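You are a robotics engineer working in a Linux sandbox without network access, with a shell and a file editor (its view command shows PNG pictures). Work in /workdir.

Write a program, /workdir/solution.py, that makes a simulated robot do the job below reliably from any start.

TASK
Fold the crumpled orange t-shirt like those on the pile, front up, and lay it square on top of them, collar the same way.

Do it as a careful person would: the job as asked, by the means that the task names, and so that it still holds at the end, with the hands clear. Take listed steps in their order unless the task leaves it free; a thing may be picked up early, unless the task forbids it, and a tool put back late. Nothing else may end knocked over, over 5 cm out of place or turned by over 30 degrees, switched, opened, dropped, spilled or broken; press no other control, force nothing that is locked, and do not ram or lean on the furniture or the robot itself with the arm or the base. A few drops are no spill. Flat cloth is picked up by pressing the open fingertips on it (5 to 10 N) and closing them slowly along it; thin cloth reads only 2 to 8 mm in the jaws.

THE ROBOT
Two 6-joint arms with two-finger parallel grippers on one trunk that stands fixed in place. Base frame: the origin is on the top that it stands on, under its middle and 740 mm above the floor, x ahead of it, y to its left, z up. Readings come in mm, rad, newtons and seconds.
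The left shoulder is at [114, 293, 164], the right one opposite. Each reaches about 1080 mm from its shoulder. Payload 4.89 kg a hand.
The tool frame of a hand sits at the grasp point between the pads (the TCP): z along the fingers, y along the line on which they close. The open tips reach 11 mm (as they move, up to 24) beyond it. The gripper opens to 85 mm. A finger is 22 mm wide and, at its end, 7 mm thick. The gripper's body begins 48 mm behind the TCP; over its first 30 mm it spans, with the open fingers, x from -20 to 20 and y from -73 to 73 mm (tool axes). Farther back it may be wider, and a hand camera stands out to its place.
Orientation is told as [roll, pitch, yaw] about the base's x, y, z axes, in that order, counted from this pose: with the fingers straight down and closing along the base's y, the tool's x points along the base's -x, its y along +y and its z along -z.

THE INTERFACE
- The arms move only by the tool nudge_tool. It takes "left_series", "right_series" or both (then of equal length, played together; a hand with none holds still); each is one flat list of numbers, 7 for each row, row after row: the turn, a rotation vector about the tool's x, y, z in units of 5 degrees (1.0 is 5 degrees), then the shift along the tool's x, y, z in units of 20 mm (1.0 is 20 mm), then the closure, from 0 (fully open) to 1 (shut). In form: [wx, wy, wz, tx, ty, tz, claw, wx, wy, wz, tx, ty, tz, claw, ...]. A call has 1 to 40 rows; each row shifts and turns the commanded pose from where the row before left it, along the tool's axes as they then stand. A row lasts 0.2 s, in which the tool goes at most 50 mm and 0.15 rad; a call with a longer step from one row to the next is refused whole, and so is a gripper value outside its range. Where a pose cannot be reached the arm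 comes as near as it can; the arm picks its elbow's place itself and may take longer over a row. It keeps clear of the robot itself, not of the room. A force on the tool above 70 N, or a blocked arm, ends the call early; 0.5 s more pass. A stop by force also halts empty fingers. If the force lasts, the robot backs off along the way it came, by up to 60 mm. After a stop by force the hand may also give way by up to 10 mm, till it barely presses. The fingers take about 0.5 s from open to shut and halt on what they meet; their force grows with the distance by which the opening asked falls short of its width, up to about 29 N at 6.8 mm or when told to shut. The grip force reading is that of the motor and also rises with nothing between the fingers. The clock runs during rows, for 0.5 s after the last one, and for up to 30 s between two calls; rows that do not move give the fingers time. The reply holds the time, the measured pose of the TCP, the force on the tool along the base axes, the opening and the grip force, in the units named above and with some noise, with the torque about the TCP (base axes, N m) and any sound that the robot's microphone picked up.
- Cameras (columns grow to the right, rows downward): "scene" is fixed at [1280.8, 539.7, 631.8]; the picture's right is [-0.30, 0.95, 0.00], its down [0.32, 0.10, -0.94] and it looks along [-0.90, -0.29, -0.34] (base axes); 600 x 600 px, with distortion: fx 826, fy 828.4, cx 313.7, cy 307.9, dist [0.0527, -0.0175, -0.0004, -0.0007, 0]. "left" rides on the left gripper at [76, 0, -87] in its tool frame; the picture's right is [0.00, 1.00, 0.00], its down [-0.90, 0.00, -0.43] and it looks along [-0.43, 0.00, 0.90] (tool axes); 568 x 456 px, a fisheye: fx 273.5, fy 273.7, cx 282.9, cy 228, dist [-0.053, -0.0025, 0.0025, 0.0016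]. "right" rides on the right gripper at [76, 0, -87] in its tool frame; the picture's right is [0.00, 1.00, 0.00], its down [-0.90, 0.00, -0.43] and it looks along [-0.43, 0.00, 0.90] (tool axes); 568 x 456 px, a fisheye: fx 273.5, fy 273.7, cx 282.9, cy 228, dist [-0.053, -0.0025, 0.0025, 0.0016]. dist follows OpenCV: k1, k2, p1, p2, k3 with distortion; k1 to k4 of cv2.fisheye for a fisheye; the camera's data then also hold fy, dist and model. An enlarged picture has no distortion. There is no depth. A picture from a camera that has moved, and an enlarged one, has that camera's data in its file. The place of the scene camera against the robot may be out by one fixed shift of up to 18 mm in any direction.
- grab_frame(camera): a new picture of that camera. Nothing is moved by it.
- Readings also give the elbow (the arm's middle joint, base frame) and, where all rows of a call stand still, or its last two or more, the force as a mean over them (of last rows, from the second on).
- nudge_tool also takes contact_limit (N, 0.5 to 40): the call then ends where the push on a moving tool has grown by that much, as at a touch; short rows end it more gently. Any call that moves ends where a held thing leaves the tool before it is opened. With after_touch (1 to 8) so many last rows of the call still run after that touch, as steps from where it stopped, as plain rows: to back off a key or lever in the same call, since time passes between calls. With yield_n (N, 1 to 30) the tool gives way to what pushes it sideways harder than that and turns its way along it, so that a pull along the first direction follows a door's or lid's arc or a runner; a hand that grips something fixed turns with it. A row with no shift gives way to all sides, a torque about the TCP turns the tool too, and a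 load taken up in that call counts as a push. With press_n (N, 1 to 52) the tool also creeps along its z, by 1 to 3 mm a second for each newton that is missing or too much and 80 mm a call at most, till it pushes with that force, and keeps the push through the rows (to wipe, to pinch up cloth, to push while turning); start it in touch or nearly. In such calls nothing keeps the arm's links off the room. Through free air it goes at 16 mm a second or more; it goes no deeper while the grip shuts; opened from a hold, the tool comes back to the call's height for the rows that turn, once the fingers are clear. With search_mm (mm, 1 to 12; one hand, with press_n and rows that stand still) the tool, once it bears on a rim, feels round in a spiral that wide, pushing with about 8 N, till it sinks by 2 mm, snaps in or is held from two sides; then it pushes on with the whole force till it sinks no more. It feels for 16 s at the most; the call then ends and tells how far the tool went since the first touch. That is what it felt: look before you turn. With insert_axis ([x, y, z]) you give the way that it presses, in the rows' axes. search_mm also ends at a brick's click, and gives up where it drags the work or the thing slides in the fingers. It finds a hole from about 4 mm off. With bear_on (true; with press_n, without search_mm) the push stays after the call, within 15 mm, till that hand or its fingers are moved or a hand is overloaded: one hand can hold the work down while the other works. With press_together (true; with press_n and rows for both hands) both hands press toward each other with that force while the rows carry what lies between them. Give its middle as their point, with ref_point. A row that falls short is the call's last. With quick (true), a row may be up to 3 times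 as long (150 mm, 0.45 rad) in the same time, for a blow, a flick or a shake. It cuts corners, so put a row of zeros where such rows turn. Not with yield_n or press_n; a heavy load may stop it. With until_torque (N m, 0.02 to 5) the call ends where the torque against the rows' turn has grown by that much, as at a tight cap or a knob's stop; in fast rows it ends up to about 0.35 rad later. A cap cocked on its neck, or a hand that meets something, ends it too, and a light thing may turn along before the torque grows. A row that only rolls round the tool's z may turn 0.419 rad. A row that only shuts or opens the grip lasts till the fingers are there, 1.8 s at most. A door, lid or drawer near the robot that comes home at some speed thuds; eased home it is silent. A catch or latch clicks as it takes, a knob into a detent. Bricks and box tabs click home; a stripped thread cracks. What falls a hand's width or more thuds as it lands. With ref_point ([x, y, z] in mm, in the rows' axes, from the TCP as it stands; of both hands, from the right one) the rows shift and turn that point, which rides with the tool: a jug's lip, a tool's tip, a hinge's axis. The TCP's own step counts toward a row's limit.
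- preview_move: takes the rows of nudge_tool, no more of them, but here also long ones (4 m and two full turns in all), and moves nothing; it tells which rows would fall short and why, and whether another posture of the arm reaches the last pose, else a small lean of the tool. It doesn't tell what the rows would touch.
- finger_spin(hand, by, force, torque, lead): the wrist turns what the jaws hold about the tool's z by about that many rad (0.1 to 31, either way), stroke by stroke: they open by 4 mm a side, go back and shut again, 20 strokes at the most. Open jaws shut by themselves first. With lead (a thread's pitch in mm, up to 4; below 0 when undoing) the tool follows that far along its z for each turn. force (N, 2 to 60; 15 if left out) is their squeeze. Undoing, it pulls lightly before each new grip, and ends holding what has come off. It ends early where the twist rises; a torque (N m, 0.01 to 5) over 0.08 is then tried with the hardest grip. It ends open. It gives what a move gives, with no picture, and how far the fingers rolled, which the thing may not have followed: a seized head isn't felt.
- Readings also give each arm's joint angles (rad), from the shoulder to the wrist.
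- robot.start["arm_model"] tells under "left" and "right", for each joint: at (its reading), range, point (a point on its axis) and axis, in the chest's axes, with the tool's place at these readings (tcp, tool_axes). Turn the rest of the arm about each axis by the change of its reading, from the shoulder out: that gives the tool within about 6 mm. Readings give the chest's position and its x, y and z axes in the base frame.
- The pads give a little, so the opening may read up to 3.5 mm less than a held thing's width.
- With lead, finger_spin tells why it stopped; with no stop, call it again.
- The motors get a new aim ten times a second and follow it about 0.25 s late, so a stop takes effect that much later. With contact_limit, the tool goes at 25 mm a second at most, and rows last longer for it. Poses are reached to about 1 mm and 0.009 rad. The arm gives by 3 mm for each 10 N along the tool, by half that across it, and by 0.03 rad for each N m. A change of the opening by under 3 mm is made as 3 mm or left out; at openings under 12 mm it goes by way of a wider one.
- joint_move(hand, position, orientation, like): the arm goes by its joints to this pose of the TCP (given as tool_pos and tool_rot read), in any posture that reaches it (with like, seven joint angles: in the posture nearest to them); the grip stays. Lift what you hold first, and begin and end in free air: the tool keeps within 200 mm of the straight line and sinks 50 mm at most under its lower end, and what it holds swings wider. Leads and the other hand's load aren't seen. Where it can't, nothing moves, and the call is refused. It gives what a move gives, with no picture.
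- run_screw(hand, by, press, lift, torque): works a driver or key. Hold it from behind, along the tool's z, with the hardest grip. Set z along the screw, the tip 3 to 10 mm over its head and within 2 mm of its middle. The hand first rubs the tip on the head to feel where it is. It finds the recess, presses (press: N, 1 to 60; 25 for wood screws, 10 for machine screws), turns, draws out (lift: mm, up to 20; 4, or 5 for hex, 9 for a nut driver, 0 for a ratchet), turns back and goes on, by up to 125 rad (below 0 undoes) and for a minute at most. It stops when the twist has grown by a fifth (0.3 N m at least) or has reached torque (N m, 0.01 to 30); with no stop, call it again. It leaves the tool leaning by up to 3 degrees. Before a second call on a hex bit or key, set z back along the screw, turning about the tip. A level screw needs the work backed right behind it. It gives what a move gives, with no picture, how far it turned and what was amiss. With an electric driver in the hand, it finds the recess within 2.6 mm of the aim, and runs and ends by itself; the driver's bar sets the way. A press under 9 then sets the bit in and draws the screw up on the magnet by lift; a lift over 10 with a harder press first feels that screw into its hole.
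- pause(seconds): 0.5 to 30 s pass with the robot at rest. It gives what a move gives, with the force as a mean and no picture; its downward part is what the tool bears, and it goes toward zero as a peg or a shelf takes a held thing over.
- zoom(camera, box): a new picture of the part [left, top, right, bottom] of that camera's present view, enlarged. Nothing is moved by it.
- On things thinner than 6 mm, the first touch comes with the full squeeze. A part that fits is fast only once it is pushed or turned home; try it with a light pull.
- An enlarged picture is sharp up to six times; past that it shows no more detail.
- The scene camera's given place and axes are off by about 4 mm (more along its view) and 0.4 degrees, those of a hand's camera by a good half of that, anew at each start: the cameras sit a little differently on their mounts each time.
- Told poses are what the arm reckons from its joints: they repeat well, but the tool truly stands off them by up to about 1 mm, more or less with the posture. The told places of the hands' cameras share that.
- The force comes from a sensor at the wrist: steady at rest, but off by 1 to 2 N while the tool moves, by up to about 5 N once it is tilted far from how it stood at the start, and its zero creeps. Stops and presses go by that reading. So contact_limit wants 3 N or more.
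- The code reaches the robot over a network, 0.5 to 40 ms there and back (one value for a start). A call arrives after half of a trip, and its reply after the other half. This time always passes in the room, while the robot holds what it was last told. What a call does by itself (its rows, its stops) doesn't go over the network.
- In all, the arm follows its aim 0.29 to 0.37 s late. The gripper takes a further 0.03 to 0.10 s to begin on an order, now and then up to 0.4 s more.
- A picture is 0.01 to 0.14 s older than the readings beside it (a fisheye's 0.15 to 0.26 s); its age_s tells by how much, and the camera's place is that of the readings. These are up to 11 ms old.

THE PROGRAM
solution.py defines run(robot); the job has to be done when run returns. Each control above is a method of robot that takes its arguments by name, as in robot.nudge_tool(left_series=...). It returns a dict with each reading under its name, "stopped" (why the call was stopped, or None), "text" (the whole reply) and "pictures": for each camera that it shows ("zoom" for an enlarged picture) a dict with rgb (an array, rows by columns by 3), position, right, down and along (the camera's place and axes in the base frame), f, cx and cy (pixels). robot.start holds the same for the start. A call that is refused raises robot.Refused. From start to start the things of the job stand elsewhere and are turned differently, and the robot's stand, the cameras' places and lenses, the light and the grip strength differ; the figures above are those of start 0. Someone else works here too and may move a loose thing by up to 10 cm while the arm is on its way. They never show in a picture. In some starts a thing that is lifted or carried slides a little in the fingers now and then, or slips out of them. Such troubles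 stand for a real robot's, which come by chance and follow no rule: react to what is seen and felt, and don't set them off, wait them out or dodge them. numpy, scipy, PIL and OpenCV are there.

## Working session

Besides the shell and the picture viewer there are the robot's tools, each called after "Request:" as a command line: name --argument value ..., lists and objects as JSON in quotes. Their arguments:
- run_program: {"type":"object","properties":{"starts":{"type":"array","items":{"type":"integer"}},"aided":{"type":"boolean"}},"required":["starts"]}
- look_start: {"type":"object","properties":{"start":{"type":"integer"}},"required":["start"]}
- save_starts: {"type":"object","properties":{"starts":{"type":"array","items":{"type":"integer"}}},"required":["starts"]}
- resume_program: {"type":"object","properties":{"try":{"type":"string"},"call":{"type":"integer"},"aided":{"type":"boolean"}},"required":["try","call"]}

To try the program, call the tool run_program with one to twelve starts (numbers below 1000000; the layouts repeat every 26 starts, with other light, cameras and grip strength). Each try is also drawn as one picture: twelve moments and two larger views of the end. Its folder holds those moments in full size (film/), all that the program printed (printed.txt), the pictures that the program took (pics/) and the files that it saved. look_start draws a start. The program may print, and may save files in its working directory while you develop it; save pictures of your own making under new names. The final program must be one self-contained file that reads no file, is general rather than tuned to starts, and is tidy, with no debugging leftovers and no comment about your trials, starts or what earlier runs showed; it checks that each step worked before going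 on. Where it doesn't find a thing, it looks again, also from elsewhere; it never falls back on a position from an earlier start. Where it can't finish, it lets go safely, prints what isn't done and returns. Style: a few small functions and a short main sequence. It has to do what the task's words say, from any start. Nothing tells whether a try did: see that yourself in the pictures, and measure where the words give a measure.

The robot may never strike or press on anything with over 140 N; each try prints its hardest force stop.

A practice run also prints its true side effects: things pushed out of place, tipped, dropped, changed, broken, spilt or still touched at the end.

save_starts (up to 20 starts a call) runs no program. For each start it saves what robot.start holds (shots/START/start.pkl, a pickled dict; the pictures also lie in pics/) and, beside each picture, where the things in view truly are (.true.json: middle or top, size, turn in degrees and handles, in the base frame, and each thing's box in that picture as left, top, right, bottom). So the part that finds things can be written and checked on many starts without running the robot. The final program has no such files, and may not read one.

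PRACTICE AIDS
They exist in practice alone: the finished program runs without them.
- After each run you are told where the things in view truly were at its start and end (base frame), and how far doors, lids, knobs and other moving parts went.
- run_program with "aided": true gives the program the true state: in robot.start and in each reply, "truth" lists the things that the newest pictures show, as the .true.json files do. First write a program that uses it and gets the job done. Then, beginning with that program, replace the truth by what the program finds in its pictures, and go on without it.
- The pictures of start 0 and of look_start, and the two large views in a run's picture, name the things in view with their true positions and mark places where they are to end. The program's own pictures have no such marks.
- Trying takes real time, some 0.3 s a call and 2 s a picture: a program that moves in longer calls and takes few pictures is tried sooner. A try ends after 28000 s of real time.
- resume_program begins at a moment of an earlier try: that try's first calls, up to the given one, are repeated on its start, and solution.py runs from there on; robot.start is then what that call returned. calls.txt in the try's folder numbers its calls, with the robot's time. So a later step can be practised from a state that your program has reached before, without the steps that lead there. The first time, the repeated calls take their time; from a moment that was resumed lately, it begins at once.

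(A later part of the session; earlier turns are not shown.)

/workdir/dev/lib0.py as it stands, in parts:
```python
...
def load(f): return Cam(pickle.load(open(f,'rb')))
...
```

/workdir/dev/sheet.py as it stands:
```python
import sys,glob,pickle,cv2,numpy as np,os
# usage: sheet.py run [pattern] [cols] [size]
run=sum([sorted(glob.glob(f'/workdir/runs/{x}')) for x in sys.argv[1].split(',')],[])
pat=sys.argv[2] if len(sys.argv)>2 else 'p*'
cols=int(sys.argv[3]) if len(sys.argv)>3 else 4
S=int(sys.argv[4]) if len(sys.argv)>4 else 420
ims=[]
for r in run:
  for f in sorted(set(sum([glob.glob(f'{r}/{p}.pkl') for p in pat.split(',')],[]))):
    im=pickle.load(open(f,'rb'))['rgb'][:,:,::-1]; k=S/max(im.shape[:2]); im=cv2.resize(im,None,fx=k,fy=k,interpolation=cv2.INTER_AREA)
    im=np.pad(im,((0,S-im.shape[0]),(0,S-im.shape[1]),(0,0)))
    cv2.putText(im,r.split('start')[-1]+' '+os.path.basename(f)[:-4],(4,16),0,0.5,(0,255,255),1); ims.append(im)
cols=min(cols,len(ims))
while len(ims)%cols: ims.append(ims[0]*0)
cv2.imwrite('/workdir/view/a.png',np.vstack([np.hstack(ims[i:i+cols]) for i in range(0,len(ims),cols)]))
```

View /workdir/view/a.png

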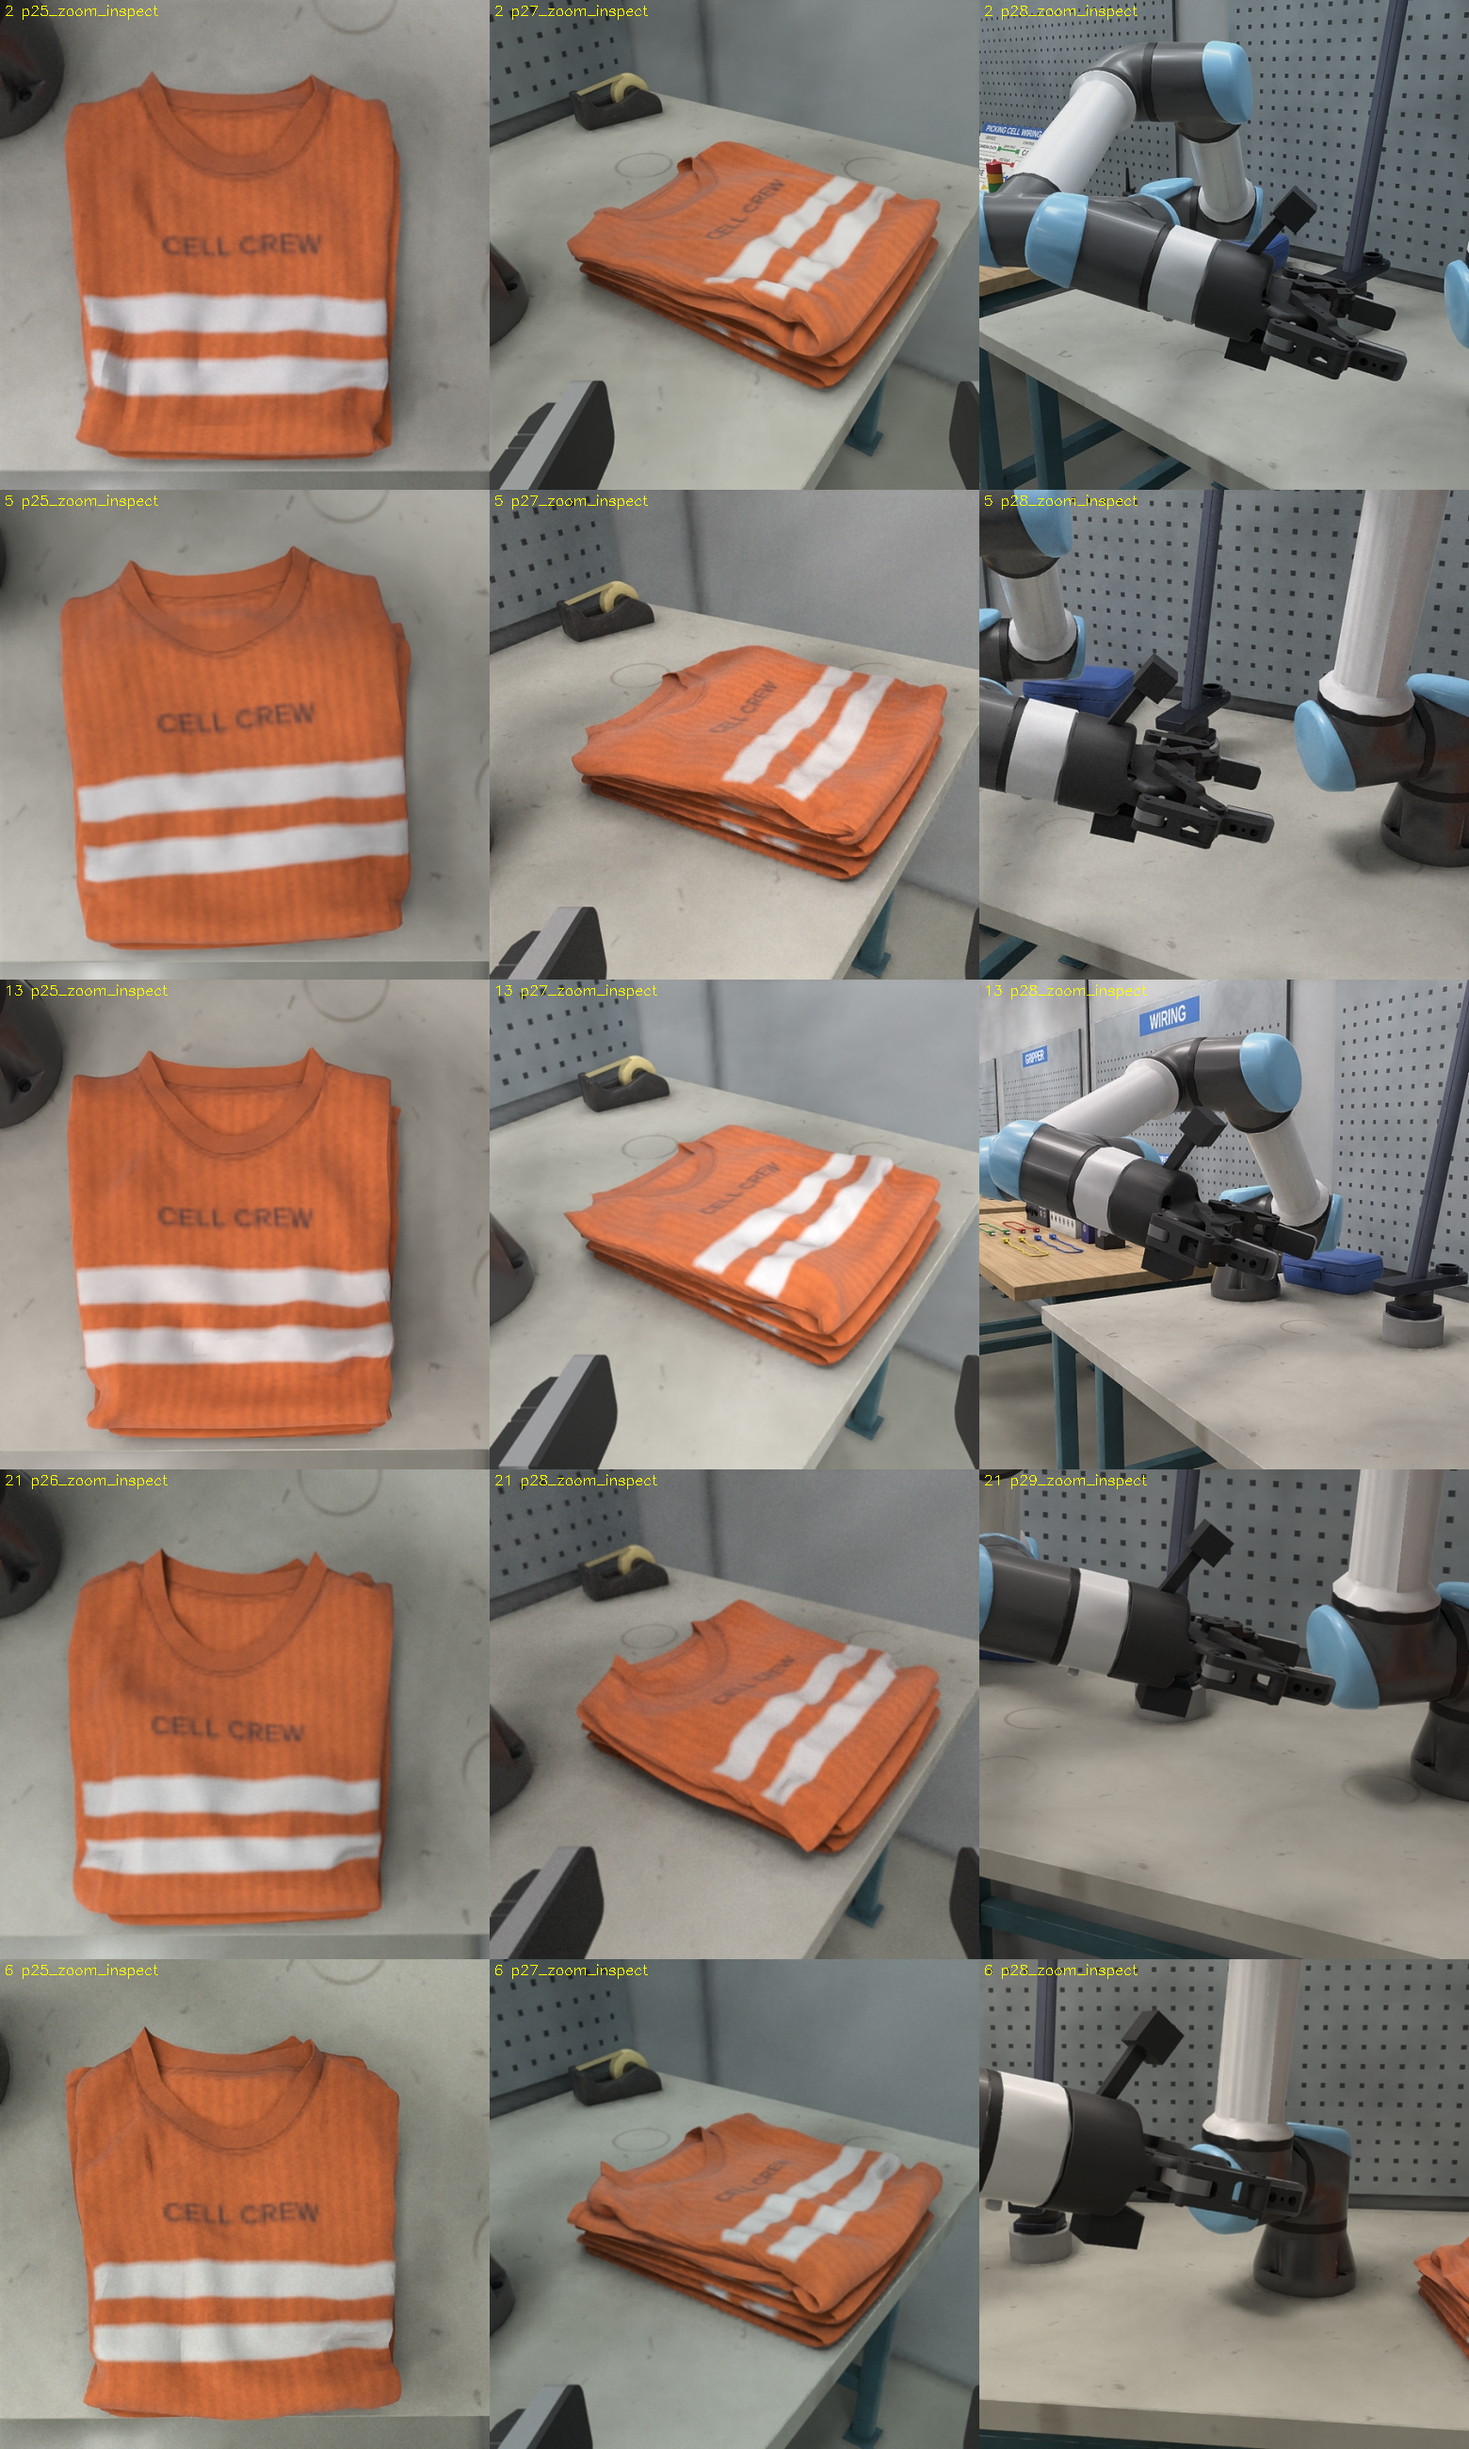

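```bash
cd /workdir && for s in 3 16 24; do echo "=== $s"; head -1 runs/024_start$s/log.txt;  sed -n '/== push_pile/,$p' runs/024_start$s/log.txt | cut -c1-420 | grep -v "zoom" ; done; for s in 14 15 6 21; do echo "=== $s"; head -1 runs/024_start$s/log.txt;  sed -n '/== push_pile/,/== finish/p' runs/024_start$s/log.txt | cut -c1-420 | grep -v "zoom" ; done
```

```text
=== 3
variant {'flap': 95, 'brink': 28, 'bite': 10, 'flop': 20, 'lift': 22, 'roll': 305}
== push_pile
  #58 mv21 t=113.4 r=1881 L[124 676 165] F[ 0.8  0.5 -0.9] w85.1 
  #59 mv8 t=115.6 r=1884 L[461 673 438] F[ 0.7  0.9 -0.2] w85.1 
  #60 p17 left [[334, -130, 1], [220, -156, 2], [308, -113, 8], [221, -106, 18], [253, -203, 2]] 43.0
  folded_shape -> Rectangle(centre=([339.4, 671.8]), collar=([-1., -0.]), length=355.8, width=278.1)
== take_packet
  #61 mv9 t=118.2 r=1890 L[381 191 430] F[ 0.8 -0.3 -0.2] w85.1 R[ 381 -191  429] F[ 0.1  0.6 -0.5] w84.7 
  #62 p18 left [[334, -130, 1], [220, -156, 2], [308, -113, 8], [221, -106, 18], [253, -203, 2]] 43.0
  #63 p19 right
  folded_shape -> Rectangle(centre=([259.2, -43.8]), collar=([-0., -1.]), length=342.6, width=296.4)
  fill 0.8917431231537243
  #64 mv11 t=122.0 r=1943 L[158 -79  25] F[0.6 0.2 3.6] w85.1 R[373 -78  25] F[-1.  -0.8  7.9] w82.5 
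  #65 mv6 t=124.7 r=2085 L[163 -77  35] F[ 2.  -0.5 11.2] w11.0 R[376 -79  37] F[ 0.8  0.3 13.9] w12.9 
  #66 mv1 t=125.5 r=2134 L[163 -77  35] F[ 5.2  1.6 13.3] w11.0 R[376 -80  36] F[-1.3  1.8 17.7] w13.3 
  take_packet -> (Rectangle(centre=([259.2, -43.8]), collar=([-0., -1.]), length=342.6, width=296.4), {'left': (57.1), 'right': (54.0)})
== lay_on_pile
  #67 mv30 t=132.2 r=2479 L[344 779 254] F[ 0.3 -2.4  0.6] w10.3 R[350 552 250] F[ 0.4  1.9 -3.7] w12.2 
  #68 mv11 t=135.4 r=2617 L[204 777  99] F[ 0.9 -3.6  0.8] w9.9 R[205 551  91] F[ 0.4  2.5 -4.9] w12.2 
  #70 mv9 t=137.8 r=2669 L[225 778 172] F[ 1.5  1.3 -1.4] w60.8 R[225 528 151] F[ 0.8 -1.8 -4.4] w60.8 stopped in row 9 (left hand): the arm was blocked (arm near the other arm); the commanded 
  !! a move was stopped: stopped in row 9 (left hand): the arm was blocked (arm near the other arm); the commanded pose is now the measured one
END 137.8
=== 16
variant {'flap': 80, 'brink': 28, 'bite': 10, 'flop': 20, 'lift': 22, 'roll': 305}
== push_pile
  #58 mv23 t=119.9 r=1960 L[114 678 164] F[ 1.6 -1.   0.1] w85.1 
  #59 mv10 t=122.5 r=1965 L[464 672 439] F[-1.4  1.   0.3] w85.1 
  #60 p17 left [[378, -105, 1], [223, -168, 1], [310, -130, 10], [228, -92, 12], [289, -210, 2]] 48.0
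  folded_shape -> Rectangle(centre=([317., 670.]), collar=([-1., 0.]), length=358.0, width=280.0)
== take_packet
  #61 mv9 t=126.1 r=1971 L[380 189 430] F[-0.9  1.   0.5] w85.1 R[ 379 -190  430] F[ 0.2  0.1 -0.7] w85.1 
  #62 p18 left [[378, -105, 1], [223, -168, 1], [310, -130, 10], [228, -92, 12], [289, -210, 2]] 48.0
  #63 p19 right
  folded_shape -> Rectangle(centre=([264.2, -55.2]), collar=([ 0.1, -1. ]), length=345.8, width=293.5)
  fill 0.8776801132723743
  #64 mv11 t=129.3 r=2003 L[ 165 -115   22] F[0.3 0.3 3.8] w85.1 R[382 -94  22] F[-0.5 -0.4  6.1] w85.5 
  #65 mv6 t=131.2 r=2105 L[ 167 -117   33] F[-0.2  0.7  8.7] w21.3 R[384 -94  37] F[-3.1 -1.9 17. ] w21.7 
  #66 mv1 t=132.1 r=2169 L[ 167 -117   33] F[ 1.6 -1.2 11.6] w13.3 R[384 -94  37] F[-2.1 -2.6 28.4] w16.7 
  take_packet -> (Rectangle(centre=([264.2, -55.2]), collar=([ 0.1, -1. ]), length=345.8, width=293.5), {'left': (60.1), 'right': (53.1)})
== lay_on_pile
  #67 mv34 t=139.6 r=2513 L[328 779 275] F[ 0.2 -3.8 -0.1] w12.5 R[328 541 256] F[ 3.3  2.7 -0.1] w14.1 
  #68 mv12 t=143.1 r=2661 L[189 779  95] F[-2.7 -1.8  0.4] w12.2 R[186 548  91] F[3.8 1.2 0.9] w13.3 
  #70 mv8 t=145.3 r=2723 L[213 779 155] F[-2.5  1.9 -0.1] w60.0 R[205 529 145] F[ 2.7 -2.   0.8] w60.0 stopped in row 8 (left hand): the arm was blocked (arm near the other arm); the commanded 
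  !! a move was stopped: stopped in row 8 (left hand): the arm was blocked (arm near the other arm); the commanded pose is now the measured one
END 145.3
=== 24
variant {'flap': 95, 'brink': 28, 'bite': 10, 'flop': 20, 'lift': 22, 'roll': 322}
== push_pile
  #58 mv23 t=113.5 r=1900 L[115 676 163] F[ 0.1 -0.4 -0.4] w85.1 
  #59 mv10 t=116.1 r=1903 L[459 668 442] F[-0.2 -0.2 -0.6] w85.1 
  #60 p17 left [[358, -195, 7], [206, -195, 7], [319, -121, 5], [247, -114, 9], [272, -214, 2]] 42.0
  folded_shape -> Rectangle(centre=([319., 666.]), collar=([-1., 0.]), length=358.0, width=276.0)
== take_packet
  #61 mv9 t=118.7 r=1909 L[380 191 430] F[ 0.7 -0.3 -0.4] w85.1 R[ 381 -192  429] F[0.  1.1 0.4] w85.1 
  #62 p18 left [[358, -195, 7], [206, -195, 7], [319, -121, 5], [247, -114, 9], [272, -214, 2]] 42.0
  #63 p19 right
  folded_shape -> Rectangle(centre=([274., -60.]), collar=([-0., -1.]), length=348.0, width=300.0)
  fill 0.8706130268199235
  #64 mv11 t=121.9 r=1938 L[171 -98  22] F[-0.1 -0.3  3.3] w85.1 R[389 -98  21] F[0.2 0.4 3.5] w85.1 
  #65 mv6 t=124.3 r=2047 L[173 -97  33] F[ 1.5  0.8 10.4] w13.1 R[388 -97  34] F[-1.8  0.8 11.8] w14.7 
  #66 mv1 t=125.7 r=2109 L[172 -97  33] F[ 5.   0.1 12.1] w12.9 R[388 -96  33] F[ 0.8  0.2 13.4] w13.6 
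  take_packet -> (Rectangle(centre=([274., -60.]), collar=([-0., -1.]), length=348.0, width=300.0), {'left': (53.0), 'right': (44.8)})
== lay_on_pile
  #67 mv34 t=133.2 r=2428 L[326 772 265] F[ 0.5 -5.1 -0.4] w11.5 R[329 541 242] F[ 1.1  7.9 -3.6] w12.9 
  #68 mv13 t=134.7 r=2488 L[285 773 196] F[ 0.4 -5.9  0.6] w11.5 R[285 539 183] F[ 0.2  8.5 -3.3] w12.9  right hand out of reach, approached as far as the arm can: row 3 (row 3: the arm would meet the other arm; short by 3.0 
  !! an arm fell short
END 134.7
=== 14
variant {'flap': 95, 'brink': 28, 'bite': 10, 'flop': 20, 'lift': 22, 'roll': 305}
== push_pile
  #58 mv24 t=115.5 r=1827 L[130 731 160] F[ 0.4 -0.2  0. ] w85.1 
  #59 mv8 t=117.7 r=1834 L[471 708 440] F[-0.3 -0.2 -0.3] w85.1 
  #60 p17 left [[330, -169, 1], [232, -163, 2], [308, -114, 5], [220, -106, 10], [291, -223, 2]] 39.0
  folded_shape -> Rectangle(centre=([341.1, 715.5]), collar=([-1., -0.]), length=351.1, width=278.1)
== take_packet
  #61 mv9 t=120.4 r=1840 L[379 190 430] F[-0.1  0.  -0.2] w85.1 R[ 380 -191  429] F[ 0.5  0.1 -0.3] w85.1 
  #62 p18 left [[330, -169, 1], [232, -163, 2], [308, -114, 5], [220, -106, 10], [291, -223, 2]] 39.0
  #63 p19 right
  folded_shape -> Rectangle(centre=([267., -66.]), collar=([-0., -1.]), length=348.0, width=294.0)
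  fill 0.9005004300570804
  #64 mv11 t=124.2 r=1887 L[ 165 -102   21] F[-0.6  0.5  4.5] w85.7 R[ 382 -102   23] F[-1.4 -0.2  7.5] w83.2 
  #65 mv6 t=126.8 r=2027 L[ 167 -104   35] F[ 0.8 -2.  11.2] w15.1 R[ 382 -103   36] F[ 0.   0.1 15.2] w12.3 
  #66 mv1 t=127.6 r=2074 L[ 166 -104   34] F[ 3.  -2.5 15.3] w15.1 R[ 382 -102   36] F[ 1.8  0.5 22.3] w12.3 
  take_packet -> (Rectangle(centre=([267., -66.]), collar=([-0., -1.]), length=348.0, width=294.0), {'left': (55.0), 'right': (47.2)})
== lay_on_pile
  #67 mv33 t=134.9 r=2392 L[348 821 272] F[ 0.5 -4.6 -0.5] w14.0 R[352 588 241] F[0.9 2.2 1.5] w10.9 
  #68 mv10 t=137.9 r=2522 L[207 820  99] F[-0.8 -4.5 -0.1] w14.0 R[210 588  90] F[2.1 2.6 2.8] w10.4 
  #70 mv9 t=140.4 r=2589 L[246 822 215] F[-0.2 -0.6 -1.4] w59.9 R[244 541 181] F[ 1.8 -1.3  1.9] w59.9 
  #71 mv10 t=143.2 r=2593 R[450   1 432] F[ 0.7  0.3 -0.1] w85.1 
== push_pile
  #72 mv33 t=150.5 r=2658 L[429 711 160] F[-0.2  0.3 -0.1] w83.2 
== pull_straight
  #73 mv12 t=153.5 r=2661 L[366 725 439] F[ 0.1  0.2 -0.6] w83.2 
  #74 p21 left [[29, 668, 5], [35, 758, 13], [13, 672, 55], [13, 761, 60], [27, 711, 2]] 91.0
  pile_under -> Rectangle(centre=([222.6, 720.3]), collar=([-1., -0.]), length=351.1, width=278.1)
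  !! an arm has no room for a move ('left', 'fore', 61, '0/14', array([357.3, 747.5, 410. ]), array([-1. , -0. ,  1.4,  1.2,  1.8, -0.9])) ('right', 'joint', 15, '9/14', array([209.2, 594.8, 144.7]), array([1.1, 1.4, 0.2, 2.2, 0.6, 2.2])) ('between', np.float64(-0.5039413624963913))
== finish
=== 15
variant {'flap': 80, 'brink': 28, 'bite': 10, 'flop': 20, 'lift': 22, 'roll': 322}
== push_pile
  #58 mv25 t=116.1 r=1896 L[128 729 161] F[ 0.4 -0.4 -0.3] w85.2 
  #59 mv8 t=118.3 r=1899 L[474 708 440] F[ 0.5  0.1 -0.1] w85.2 
  #60 p17 left [[426, -182, -9], [235, -194, 5], [318, -114, 5], [248, -103, 12], [259, -226, 2]] 38.0
  folded_shape -> Rectangle(centre=([340. , 717.1]), collar=([-1., -0.]), length=355.1, width=282.4)
== take_packet
  #61 mv9 t=120.9 r=1905 L[380 191 431] F[ 0.8  0.6 -0.6] w85.2 R[ 380 -191  429] F[0.6 0.9 0.2] w85.2 
  #62 p18 left [[426, -182, -9], [235, -194, 5], [318, -114, 5], [248, -103, 12], [259, -226, 2]] 38.0
  #63 p19 right
  folded_shape -> Rectangle(centre=([283. , -62.8]), collar=([-0., -1.]), length=364.4, width=311.4)
  fill 0.8849717295694495
  #64 mv11 t=124.0 r=1927 L[ 169 -121   21] F[ 0.3 -0.1  1.8] w85.2 R[ 402 -124   21] F[0.8 0.7 1.7] w85.2 
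  #65 mv6 t=126.0 r=2000 L[ 171 -122   33] F[ 0.7 -0.5  6.2] w26.4 R[ 403 -126   33] F[-1.1 -1.1  9.4] w14.4 
  #66 mv1 t=127.0 r=2047 L[ 170 -122   34] F[ 3.2 -0.2 13.5] w12.5 R[ 402 -126   33] F[ 0.9 -1.2 13.8] w8.9 
  take_packet -> (Rectangle(centre=([283. , -62.8]), collar=([-0., -1.]), length=364.4, width=311.4), {'left': (66.8), 'right': (64.8)})
== lay_on_pile
  #67 mv33 t=134.2 r=2327 L[346 833 295] F[ 0.6 -5.9 -0.1] w12.0 R[351 584 276] F[-0.2  3.9 -3.6] w7.9 
  #68 mv11 t=137.3 r=2459 L[202 828 100] F[ 2.4 -4.4  0.2] w11.5 R[209 580  91] F[ 0.5  2.8 -0.6] w7.7 
  #70 mv9 t=140.7 r=2515 L[240 831 215] F[ 3.  -0.4 -0.8] w60.5 R[242 534 180] F[ 0.2 -0.9 -1. ] w60.5 
  #71 mv10 t=144.1 r=2519 R[452  -1 430] F[-0.1  0.4  0.1] w82.8 
== push_pile
  #72 mv34 t=152.4 r=2590 L[434 714 160] F[-0.2 -0.3  0.1] w83.5 
== pull_straight
  #73 mv12 t=155.4 r=2594 L[369 721 440] F[ 1.3 -0.3 -0.4] w83.5 
  #74 p21 left [[75, 552, 2], [41, 757, 16], [55, 670, 45], [63, 745, 50], [49, 744, 1]] 92.0
  pile_under -> Rectangle(centre=([223.8, 723.9]), collar=([-1., 0.]), length=355.1, width=282.4)
  #75 mv14 t=158.7 r=2600 L[250 853 166] F[1.9 0.4 0.7] w49.9 R[235 594 144] F[-0.1 -1.7 -1.2] w50.4  left hand out of reach, approached as far as the arm can: row 10 (row 10: the arm would meet the other arm; short by 22.
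  !! an arm fell short
== finish
=== 6
variant {'flap': 80, 'brink': 28, 'bite': 10, 'flop': 20, 'lift': 22, 'roll': 305}
== push_pile
  #58 mv25 t=120.8 r=1976 L[131 728 159] F[-0.2 -0.1 -0.1] w85.2 
  #59 mv8 t=123.1 r=1980 L[474 710 440] F[ 0.3 -0.2 -1. ] w85.2 
  #60 p17 left [[363, -138, 2], [233, -150, 1], [305, -122, 7], [222, -106, 13], [273, -220, 2]] 40.0
  folded_shape -> Rectangle(centre=([343.3, 716.8]), collar=([-1., -0.]), length=353.5, width=281.0)
== take_packet
  #61 mv9 t=125.8 r=1986 L[378 190 429] F[ 0.  -0.5 -1.2] w85.2 R[ 381 -189  432] F[-0.6  0.1 -0.2] w85.2 
  #62 p18 left [[363, -138, 2], [233, -150, 1], [305, -122, 7], [222, -106, 13], [273, -220, 2]] 40.0
  #63 p19 right
  folded_shape -> Rectangle(centre=([261.9, -64.8]), collar=([-0., -1.]), length=344.2, width=298.9)
  fill 0.8969990657136024
  #64 mv11 t=129.8 r=2053 L[ 155 -112   21] F[-0.3 -0.1  2.8] w85.2 R[ 376 -116   23] F[1.  0.6 7.6] w84.0 
  #65 mv6 t=132.6 r=2201 L[ 156 -114   33] F[1.5 1.3 7.4] w15.6 R[ 377 -116   37] F[-0.5 -1.9 18.6] w17.9 
  #66 mv1 t=133.5 r=2253 L[ 156 -114   33] F[ 3.7  0.4 11. ] w15.6 R[ 377 -117   37] F[ 1.2 -2.1 24.6] w17.6 
  take_packet -> (Rectangle(centre=([261.9, -64.8]), collar=([-0., -1.]), length=344.2, width=298.9), {'left': (49.0), 'right': (46.4)})
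== lay_on_pile
  #67 mv33 t=140.9 r=2581 L[354 826 274] F[-0.5 -2.3 -1.1] w14.4 R[356 587 254] F[-0.4  0.9 -4.5] w12.3 
  #68 mv10 t=143.9 r=2705 L[206 821 100] F[ 1.5 -2.  -1.1] w14.4 R[212 585  91] F[-2.7 -0.8 -1.7] w11.6 
  #70 mv9 t=146.5 r=2761 L[244 822 216] F[ 1.  -1.2 -1.4] w60.1 R[245 539 181] F[-2.2 -1.9 -3.2] w60.5 
  #71 mv10 t=149.4 r=2764 R[449  -1 430] F[-1.2  0.   0. ] w85.2 
== push_pile
  #72 mv33 t=156.8 r=2802 L[432 715 160] F[ 0.2 -0.4 -0.8] w84.0 
== pull_straight
  #73 mv12 t=159.9 r=2805 L[368 722 440] F[ 0.5  0.1 -0.6] w84.0 
  #74 p21 left [[52, 617, 32], [42, 742, 9], [36, 660, 51], [42, 748, 52], [28, 698, 2]] 89.0
  pile_under -> Rectangle(centre=([227.4, 716.7]), collar=([-1., -0.]), length=353.5, width=281.0)
  #75 mv13 t=163.6 r=2820 L[209 831  72] F[0.5 0.  1.5] w50.4 R[236 592  70] F[-2.1 -1.3 -2.5] w50.4 
  #76 mv6 t=165.7 r=2874 L[208 830  73] F[-3.  -1.8  8.3] w9.6 R[240 589  65] F[-2.3 -1.3 -2. ] w4.4 
  #77 mv1 t=166.7 r=2907 L[209 830  72] F[-5.8 -1.1 12.9] w9.6 R[240 590  65] F[-1.9 -1.1 -1.8] w4.4 
  #78 mv11 t=169.6 r=2992 L[381 829  75] F[-4.6 -0.8  4.9] w9.2 R[392 587  70] F[-2.1 -0.5 -3.2] w4.4 
  #80 mv9 t=172.2 r=3031 L[382 809 199] F[-0.5  0.3 -0.6] w60.5 R[400 535 169] F[-1.2 -0.7 -3.3] w60.5 
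  #81 mv9 t=175.7 r=3035 R[450   1 430] F[-1.  -0.1 -0.3] w85.2 
== check_stack
  #82 mv8 t=178.0 r=3038 L[368 718 440] F[ 0.5 -0.4 -0.9] w85.2 
  #83 p23 left [[92, 611, 50], [98, 761, 54], [191, 678, 48], [212, 768, 52], [78, 713, 47]] 80.0
  check_stack -> (([ 9.2, 15.1]), ([[ -7.1, 8.3], [ -1. , -11.4]]))
== push_pile
== finish
=== 21
variant {'flap': 95, 'brink': 28, 'bite': 10, 'flop': 20, 'lift': 22, 'roll': 305}
== push_pile
  #63 mv23 t=125.0 r=2040 L[116 677 163] F[ 0.5  0.6 -0.5] w85.1 
  #64 mv10 t=127.7 r=2045 L[460 672 441] F[-0.6 -0.4  0.1] w85.1 
  #65 p18 left [[331, -139, 1], [228, -160, 1], [303, -135, 8], [233, -91, 14], [261, -219, 2]] 52.0
  folded_shape -> Rectangle(centre=([316. , 672.9]), collar=([-1., -0.]), length=363.5, width=280.0)
== take_packet
  #66 mv9 t=130.3 r=2051 L[380 190 430] F[0.  0.5 0.3] w85.1 R[ 380 -190  430] F[-0.1 -0.3 -0.6] w85.1 
  #67 p19 left [[331, -139, 1], [228, -160, 1], [303, -135, 8], [233, -91, 14], [261, -219, 2]] 52.0
  #68 p20 right
  folded_shape -> Rectangle(centre=([258.9, -68.8]), collar=([ 0., -1.]), length=334.8, width=300.7)
  fill 0.8877963839071656
  #69 mv11 t=134.2 r=2109 L[ 154 -103   23] F[-0.4 -1.3  6.8] w86.4 R[377 -98  21] F[ 0.5 -0.5  3.3] w85.1 
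  #70 mv6 t=136.6 r=2252 L[ 154 -103   37] F[-1.3  0.1 18.4] w22.4 R[378 -95  34] F[-1.  0.  9.] w10.4 
  #71 mv1 t=138.1 r=2362 L[ 154 -102   36] F[-1.3 -1.2 26.1] w20.0 R[377 -96  33] F[-1.5  1.2 13.3] w9.6 
  take_packet -> (Rectangle(centre=([258.9, -68.8]), collar=([ 0., -1.]), length=334.8, width=300.7), {'left': (48.5), 'right': (34.2)})
== lay_on_pile
  #72 mv30 t=144.8 r=2633 L[333 784 252] F[-0.3 -0.9 -0.5] w12.5 R[333 548 238] F[-1.5  0.5 -2.4] w8.0 
  #73 mv13 t=148.4 r=2745 L[186 780  95] F[-0.5 -2.4  2.1] w12.0 R[189 544  90] F[-3.2  3.2 -2.8] w7.7 
  #75 mv8 t=150.7 r=2783 L[235 782 200] F[0.  0.3 0.8] w60.5 R[230 504 181] F[-3.2  1.1 -2.8] w60.0 
  #76 mv8 t=153.1 r=2785 R[452   0 428] F[ 0.   0.3 -0.3] w85.1 
== push_pile
  #77 mv31 t=160.0 r=2816 L[473 677 160] F[ 0.  -0.2 -0.1] w83.5 
== pull_straight
  #78 mv12 t=163.0 r=2854 L[406 673 440] F[0.4 0.2 0.2] w83.5 
  #79 p22 left [[107, 608, 41], [83, 720, 2], [65, 624, 40], [108, 689, 75], [69, 681, 2]] 93.0
  pile_under -> Rectangle(centre=([261.4, 673.2]), collar=([-1., -0.]), length=363.5, width=280.0)
  #80 mv13 t=166.8 r=2909 L[234 783  72] F[0.3 0.5 2.3] w49.9 R[244 551  65] F[-2.9  1.3 -1.9] w49.9 
  #81 mv6 t=169.2 r=2969 L[235 783  73] F[ 1.6 -1.   7. ] w8.8 R[247 549  63] F[-2.7  1.6 -2. ] w3.2 
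  #82 mv13 t=172.5 r=3043 L[420 783  74] F[-1.6  0.4  3.5] w8.0 R[435 542  70] F[-3.6  1.6 -2.9] w1.9 
  #84 mv9 t=175.2 r=3073 L[421 753 195] F[0.5 0.8 0.5] w60.0 R[456 495 171] F[-3.   1.2 -2.9] w60.8 
  #85 mv8 t=177.6 r=3076 R[450   0 428] F[ 0.2 -0.4 -0.3] w85.1 
== check_stack
  #86 mv8 t=179.8 r=3079 L[401 674 440] F[ 0.5 -0.3  0.4] w85.1 
  #87 p24 left [[115, 599, 42], [124, 739, 47], [214, 630, 44], [280, 691, 55], [121, 679, 52]] 95.0
  check_stack -> (([ 0.9, 19.8]), ([[-17.2, 9.6], [-12. , 6.8]]))
== push_pile
== finish
```

```bash
cd /workdir && for s in 11; do echo "=== $s"; head -1 runs/024_start$s/log.txt;  sed -n '/== draw_pile/,$p' runs/024_start$s/log.txt | cut -c1-300 | grep -v "zoom" ; done; grep -v "out of reach" runs/024_start23/log.txt | cut -c1-330 | head -50; ls runs/024_start3; tail -5 runs/024_start3/calls.txt | cut -c1-300
```

```text
=== 11
variant {'flap': 95, 'brink': 28, 'bite': 10, 'flop': 20, 'lift': 22, 'roll': 322}
== draw_pile_near
  #78 mv11 t=154.5 r=2612 R[ 342 -675  442] F[0.1 0.  0.6] w85.3 
  #79 p21 right
  folded_shape -> Rectangle(centre=([ 137.2, -676.5]), collar=([1., 0.]), length=362.9, width=280.1)
== push_pile
  #80 mv31 t=161.6 r=2627 R[ 122 -676  163] F[-0.2 -0.7 -1.1] w85.3 
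  #81 mv10 t=164.3 r=2631 R[ 473 -676  442] F[-0.2 -0.4  0.9] w85.3 
  #82 p22 right
  folded_shape -> Rectangle(centre=([ 292.8, -680.1]), collar=([ 1., -0.]), length=406.5, width=287.2)
  !! the pile did not slide
END 164.3
variant {'flap': 80, 'brink': 28, 'bite': 10, 'flop': 20, 'lift': 22, 'roll': 322}
== survey
  #1 mv5 t=1.7 r=2 L[380 190 430] F[ 1.3 -1.   1.7] w85.1 R[ 380 -190  430] F[-0.7 -0.8 -0.2] w85.1 
  #2 mv3 t=2.9 r=4 L[380 190 430] F[ 1.2 -1.2  2. ] w85.1 R[ 380 -190  430] F[-1.3 -0.7 -0.7] w85.1 
  #3 p00 left [[154, 30, 2], [75, -23, 2], [200, -41, 1], [107, 142, 1], [197, 11, 3]] 125.0
  #4 p01 right
  #5 mv4 t=4.5 r=12 L[440 300 380] F[ 0.5 -1.   2.6] w85.1 R[ 440 -300  380] F[-1.4 -0.1 -0.6] w85.1 
  #6 p02 left [[154, 30, 2], [75, -23, 2], [200, -41, 1], [107, 142, 1], [197, 11, 3]] 125.0
  #7 p03 right
  #8 mv7 t=6.8 r=22 L[420 700 440] F[ 1.  -1.4  1.8] w85.1 R[ 420 -699  440] F[-0.8 -0.3 -0.6] w85.1 
  #9 p04 left [[154, 30, 2], [75, -23, 2], [200, -41, 1], [107, 142, 1], [197, 11, 3]] 125.0
  #10 p05 right
  folded_shape -> Rectangle(centre=([ 140.2, -676.8]), collar=([1., 0.]), length=362.9, width=277.2)
  survey -> Bench(edge=430, pile=Rectangle(centre=([ 140.2, -676.8]), collar=([1., 0.]), length=362.9, width=277.2), home=([ 140.2, -676.8]))
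== pick_up
  #11 mv9 t=9.7 r=34 L[380 191 430] F[ 0.5 -0.9  2.1] w85.1 R[ 380 -191  429] F[-0.6 -0.7 -0.3] w85.1 
  #12 p06 left [[154, 30, 2], [75, -23, 2], [200, -41, 1], [107, 142, 1], [197, 11, 3]] 125.0
  #13 p07 right
  #14 mv4 t=11.6 r=39 R[ 450 -500  420] F[0.2 0.1 0.4] w85.1 
  #15 mv9 t=14.0 r=54 L[122 148  22] F[1.  0.1 0.8] w60.5 
  #16 mv6 t=15.2 r=84 L[121 147  24] F[0.2 0.8 0.5] w24.0 stopped in row 4 (left hand): the force on the tool passed its limit at 70 N (the readings
  !! a move was stopped: stopped in row 4 (left hand): the force on the tool passed its limit at 70 N (the readings are from after the stop); the commanded pose is now the measured one
  pick_up -> left
== spread_diagonal
  #17 mv4 t=16.6 r=135 L[120 148 178] F[ 1.1  0.  -0.7] w5.9 
  #18 mv31 t=23.5 r=334 L[ 319  165 1021] F[ 1.4  0.9 -9.9] w5.5 R[461 -29 333] F[-3.4  0.1 -1.5] w85.1 
  #19 mv2 t=24.6 r=351 R[459 -29 334] F[-3.4  0.2 -2.1] w85.1 
  #20 p08 right
  #21 mv3 t=26.7 r=382 R[352 -72 334] F[-2.4  0.7 -0.9] w85.1 
  #22 p09 right
  lowest_corner -> [323.2 86.9 308.6]
  #23 mv10 t=29.5 r=424 R[252   5 273] F[-1.6  1.1 -0.7] w85.1 
  #24 p10 right
  lowest_corner -> [328.8 77. 308.6]
  #25 mv4 t=31.9 r=459 R[329  76 309] F[-2.4  1.1 -1.2] w85.1 
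  #26 mv3 t=33.2 r=475 R[328  77 317] F[-2.3  1.1 -0.8] w0.0 
  #27 mv3 t=34.4 r=496 R[252   4 273] F[-1.4  1.3 -0.4] w85.1 
  #28 mv11 t=37.3 r=530 R[460 -29 333] F[-3.5  0.2 -1.9] w85.1 
  #29 p11 right
  #30 mv3 t=38.5 r=552 R[352 -72 334] F[-2.6  1.3 -0.7] w85.1 
  #31 p12 right
  lowest_corner -> [256. 251.8 296.6]
  #32 mv8 t=41.1 r=593 R[232 145 241] F[-3.3  1.5 -1.8] w85.1 
  #33 p13 right
  lowest_corner -> [265.9 234.3 296.6]
  #34 mv4 t=42.6 r=620 R[266 234 296] F[-3.4  0.3 -1.6] w85.1 
  #35 mv3 t=44.5 r=652 R[266 234 306] F[-3.7  1.4 -2.1] w2.4 
  !! an arm has no room for a move ('left', 'fore', 50, '0/21', array([ 340. ,  162.2, 1004.9]), array([ 0.8, -0.1,  0.7,  2.3,  2.4,  2.3])) ('right', 'front', -35, '9/21', array([658.8, -44.1, 451.9]), array([ 0.3,  0.1,  1.5,  2.3,  1.3, -1. ])) ('between', np.float64(238.18373209969866))
  #36 mv7 t=46.7 r=732 L[ 259  168 1055] F[ 1.5  1.6 -8.5] w39.6 
  #37 mv15 t=50.4 r=793 L[450 499 420] F[ 0.8 -0.4  1. ] w85.1 
calls.txt
film
film.png
log.txt
p00_left_survey.pkl
p01_right_survey.pkl
p02_left_survey.pkl
p03_right_survey.pkl
p04_left_survey.pkl
p05_right_survey.pkl
p06_left_pick_up.pkl
p07_right_pick_up.pkl
p08_left_spread_diagonal.pkl
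p09_left_spread_diagonal.pkl
p10_left_spread_diagonal.pkl
p11_right_take_shoulder.pkl
p12_left_take_side.pkl
p13_right_take_side.pkl
p14_left_take_cross_fold.pkl
p15_right_take_cross_fold.pkl
p16_left_draw_pile_near.pkl
p17_left_push_pile.pkl
p18_left_take_packet.pkl
p19_right_take_packet.pkl
p20_zoom_lay_on_pile.pkl
pics
printed.txt
solution.py
66 125.5 s nudge_tool
67 132.2 s nudge_tool
68 135.4 s nudge_tool
69 135.4 s zoom
70 137.8 s nudge_tool
```

```bash
cd /workdir && python dev/sheet.py '024_start11' 'p21*,p22*' 3 568; cp view/a.png view/c.png; python dev/sheet.py '024_start3,024_start16,024_start2' '*zoom_lay*' 3 568; python - <<'EOF'
import cv2,numpy as np
a=cv2.imread('/workdir/view/a.png');c=cv2.imread('/workdir/view/c.png')[:456]
import pickle
d=pickle.load(open('/workdir/runs/024_start23/p06_left_pick_up.pkl','rb'))['rgb'][:,:,::-1]
cv2.imwrite('/workdir/view/a.png',np.vstack([a,np.hstack([c,d])]))
EOF
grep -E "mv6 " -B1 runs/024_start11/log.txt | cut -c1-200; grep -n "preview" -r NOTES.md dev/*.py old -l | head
```

```text
  #15 mv10 t=14.3 r=69 R[ 179 -133   25] F[-0.2 -0.4  3.8] w60.8 
  #16 mv6 t=16.1 r=133 R[ 180 -135   30] F[ 1.7  0.7 11.5] w8.3 
--
  #46 mv10 t=76.7 r=1208 L[ 242 -187   27] F[ 0.3 -0.6 -0.4] w45.4 
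  #47 mv6 t=78.6 r=1249 L[ 242 -188   27] F[0.5 0.8 5. ] w3.6 
--
  #56 mv10 t=100.6 r=1647 L[370 279  27] F[0.2 0.  0.2] w44.6 R[ 333 -226   27] F[-1.2 -0.7  5.8] w44.6 
  #57 mv6 t=102.4 r=1698 L[370 279  27] F[-0.5  0.8  6.3] w4.3 R[ 332 -227   29] F[-3.  -1.  14.1] w7.9 
--
  #65 mv9 t=120.9 r=2010 L[281 299  28] F[0.3 1.3 0.6] w45.7 R[ 294 -282   26] F[ 0.1 -0.7  0.6] w45.4 
  #66 mv6 t=123.4 r=2063 L[283 298  28] F[-0.7  1.   3.1] w3.2 R[ 295 -283   27] F[ 0.1 -1.8  5.8] w3.6 
--
  #74 mv9 t=141.7 r=2371 L[390  -2  28] F[0.8 0.8 1.3] w44.6 R[160 -19  29] F[-0.1 -1.   3.8] w45.7 
  #75 mv6 t=143.5 r=2417 L[393  -3  28] F[0.7 1.2 2.9] w4.3 R[163 -19  30] F[-1.1 -0.9  7.8] w7.9 
```

View /workdir/view/a.png

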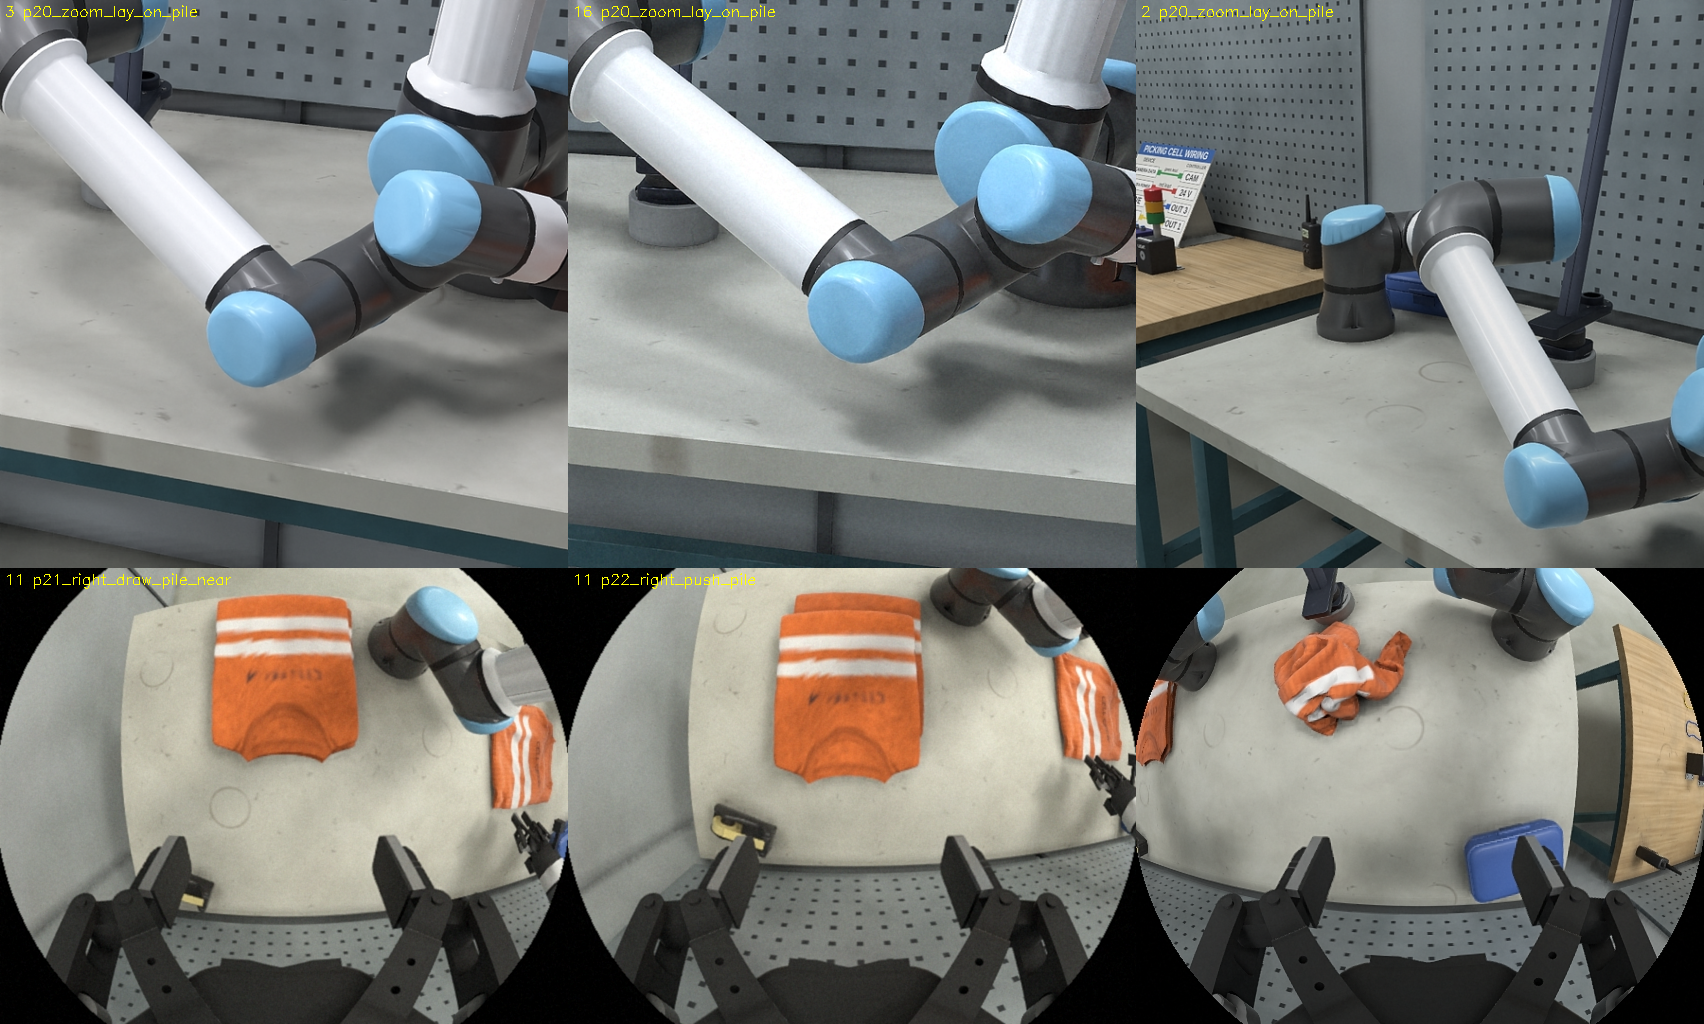

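```bash
cd /workdir && python - <<'EOF'
import glob,pickle,os
for r in sorted(glob.glob('runs/024_*'))+sorted(glob.glob('runs/023_*')):
    out=[];last=None
    for f in sorted(glob.glob(r+'/p*.pkl')):
        d=pickle.load(open(f,'rb')); P=[(int(t['centre'][0]),int(t['centre'][1]),int(t['centre'][2]),int(t['yaw'])) for t in (d.get('things') or []) if 'folded' in t['name']]
        if P and P!=last: out.append(os.path.basename(f)[:3]+str(P).replace(' ','')); last=P
    print(r[5:],*out)
EOF
grep -n "preview" -r old runs/*/solution.py -l | head -3
```

```text
024_start11 p22[(320,-682,29,-90)]
024_start13 p04[(261,674,29,91)] p17[(319,674,29,91)] p20[(285,672,9,89),(319,674,29,91)] p21[(267,673,29,92)] p22[(267,673,29,92),(258,671,9,90)]
024_start14 p16[(212,724,29,91)] p17[(339,717,30,92)] p20[(339,717,30,92),(324,711,9,89)] p21[(224,720,29,93)] p22[(224,720,29,93),(217,713,9,90)] p27[(224,720,29,93)] p28[(224,720,29,93),(217,713,9,90)]
024_start15 p16[(211,724,29,91)] p17[(338,720,29,92)] p20[(338,720,29,92),(324,713,9,90)] p21[(227,722,29,91)] p22[(227,722,29,91),(221,718,9,89)]
024_start16 p04[(262,674,29,91)] p17[(320,673,29,90)] p20[(291,670,9,88),(320,673,29,90)]
024_start2 p04[(261,674,29,91)] p17[(321,672,29,91)] p20[(292,670,9,88),(321,672,29,91)] p21[(270,670,29,92)] p22[(270,670,29,92),(260,668,9,89)] p23[(270,670,29,92)] p24[(270,670,29,92),(260,668,9,89)] p29[(270,670,29,92)] p30[(270,670,29,92),(260,668,9,89)]
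024_start21 p04[(261,674,29,91)] p18[(320,677,29,92)] p21[(287,674,9,90),(320,677,29,92)] p22[(269,674,29,93)] p23[(269,674,29,93),(260,672,9,90)]
024_start23 p20[(139,-674,29,-89)] p26[(139,-674,29,-89),(156,-669,9,-91)]
024_start24 p04[(262,674,29,91)] p17[(320,672,29,91)]
024_start3 p04[(262,674,29,91)] p17[(339,675,29,91)] p20[(309,671,9,89),(339,675,29,91)]
024_start5 p04[(262,724,29,91)] p17[(340,723,29,93)] p20[(340,723,29,93),(325,716,9,90)] p21[(242,720,29,93)] p22[(242,720,29,93),(234,713,9,91)] p24[(267,722,29,94),(256,715,9,91)] p29[(267,722,29,94)] p30[(267,722,29,94),(256,715,9,91)]
024_start6 p16[(212,724,29,91)] p17[(341,721,30,93)] p20[(341,721,30,93),(326,714,9,90)] p21[(228,718,29,94)] p22[(228,718,29,94),(221,710,9,91)] p23[(228,718,29,94)] p24[(228,718,29,94),(221,710,9,91)] p29[(228,718,29,94)] p30[(228,718,29,94),(221,710,9,91)]
023_start1 p04[(262,724,29,91)] p22[(311,725,29,91),(295,720,9,89)] p23[(287,722,29,92)] p24[(287,722,29,92),(275,716,9,90)]
023_start1006
023_start1008 p04[(262,674,29,91)] p22[(269,671,9,89),(296,676,29,92)] p23[(287,674,29,92)] p24[(287,674,29,92),(268,671,9,89)]
023_start1013 p22[(330,728,29,92),(316,722,9,90)] p23[(239,718,29,94)] p24[(239,718,29,94),(230,709,9,92)] p30[(239,718,29,94)] p31[(239,718,29,94),(230,709,9,92)]
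023_start11
023_start12
023_start17 p04[(261,674,29,91)]
023_start19
023_start26
023_start7 p04[(261,674,29,91)]
023_start8 p26[(331,729,29,92),(317,722,9,90)] p27[(234,723,29,93)] p28[(234,723,29,93),(227,715,9,91)] p34[(234,723,29,93)] p35[(234,723,29,93),(227,715,9,91)]
023_start9 p04[(262,674,29,91)] p22[(299,676,29,91),(275,672,9,89)] p23[(285,674,29,92)] p24[(285,674,29,92),(270,671,9,89)] p30[(285,674,29,92)] p31[(285,674,29,92),(270,671,9,89)]
runs/020_start0/solution.py
runs/020_start1/solution.py
runs/020_start6/solution.py
```

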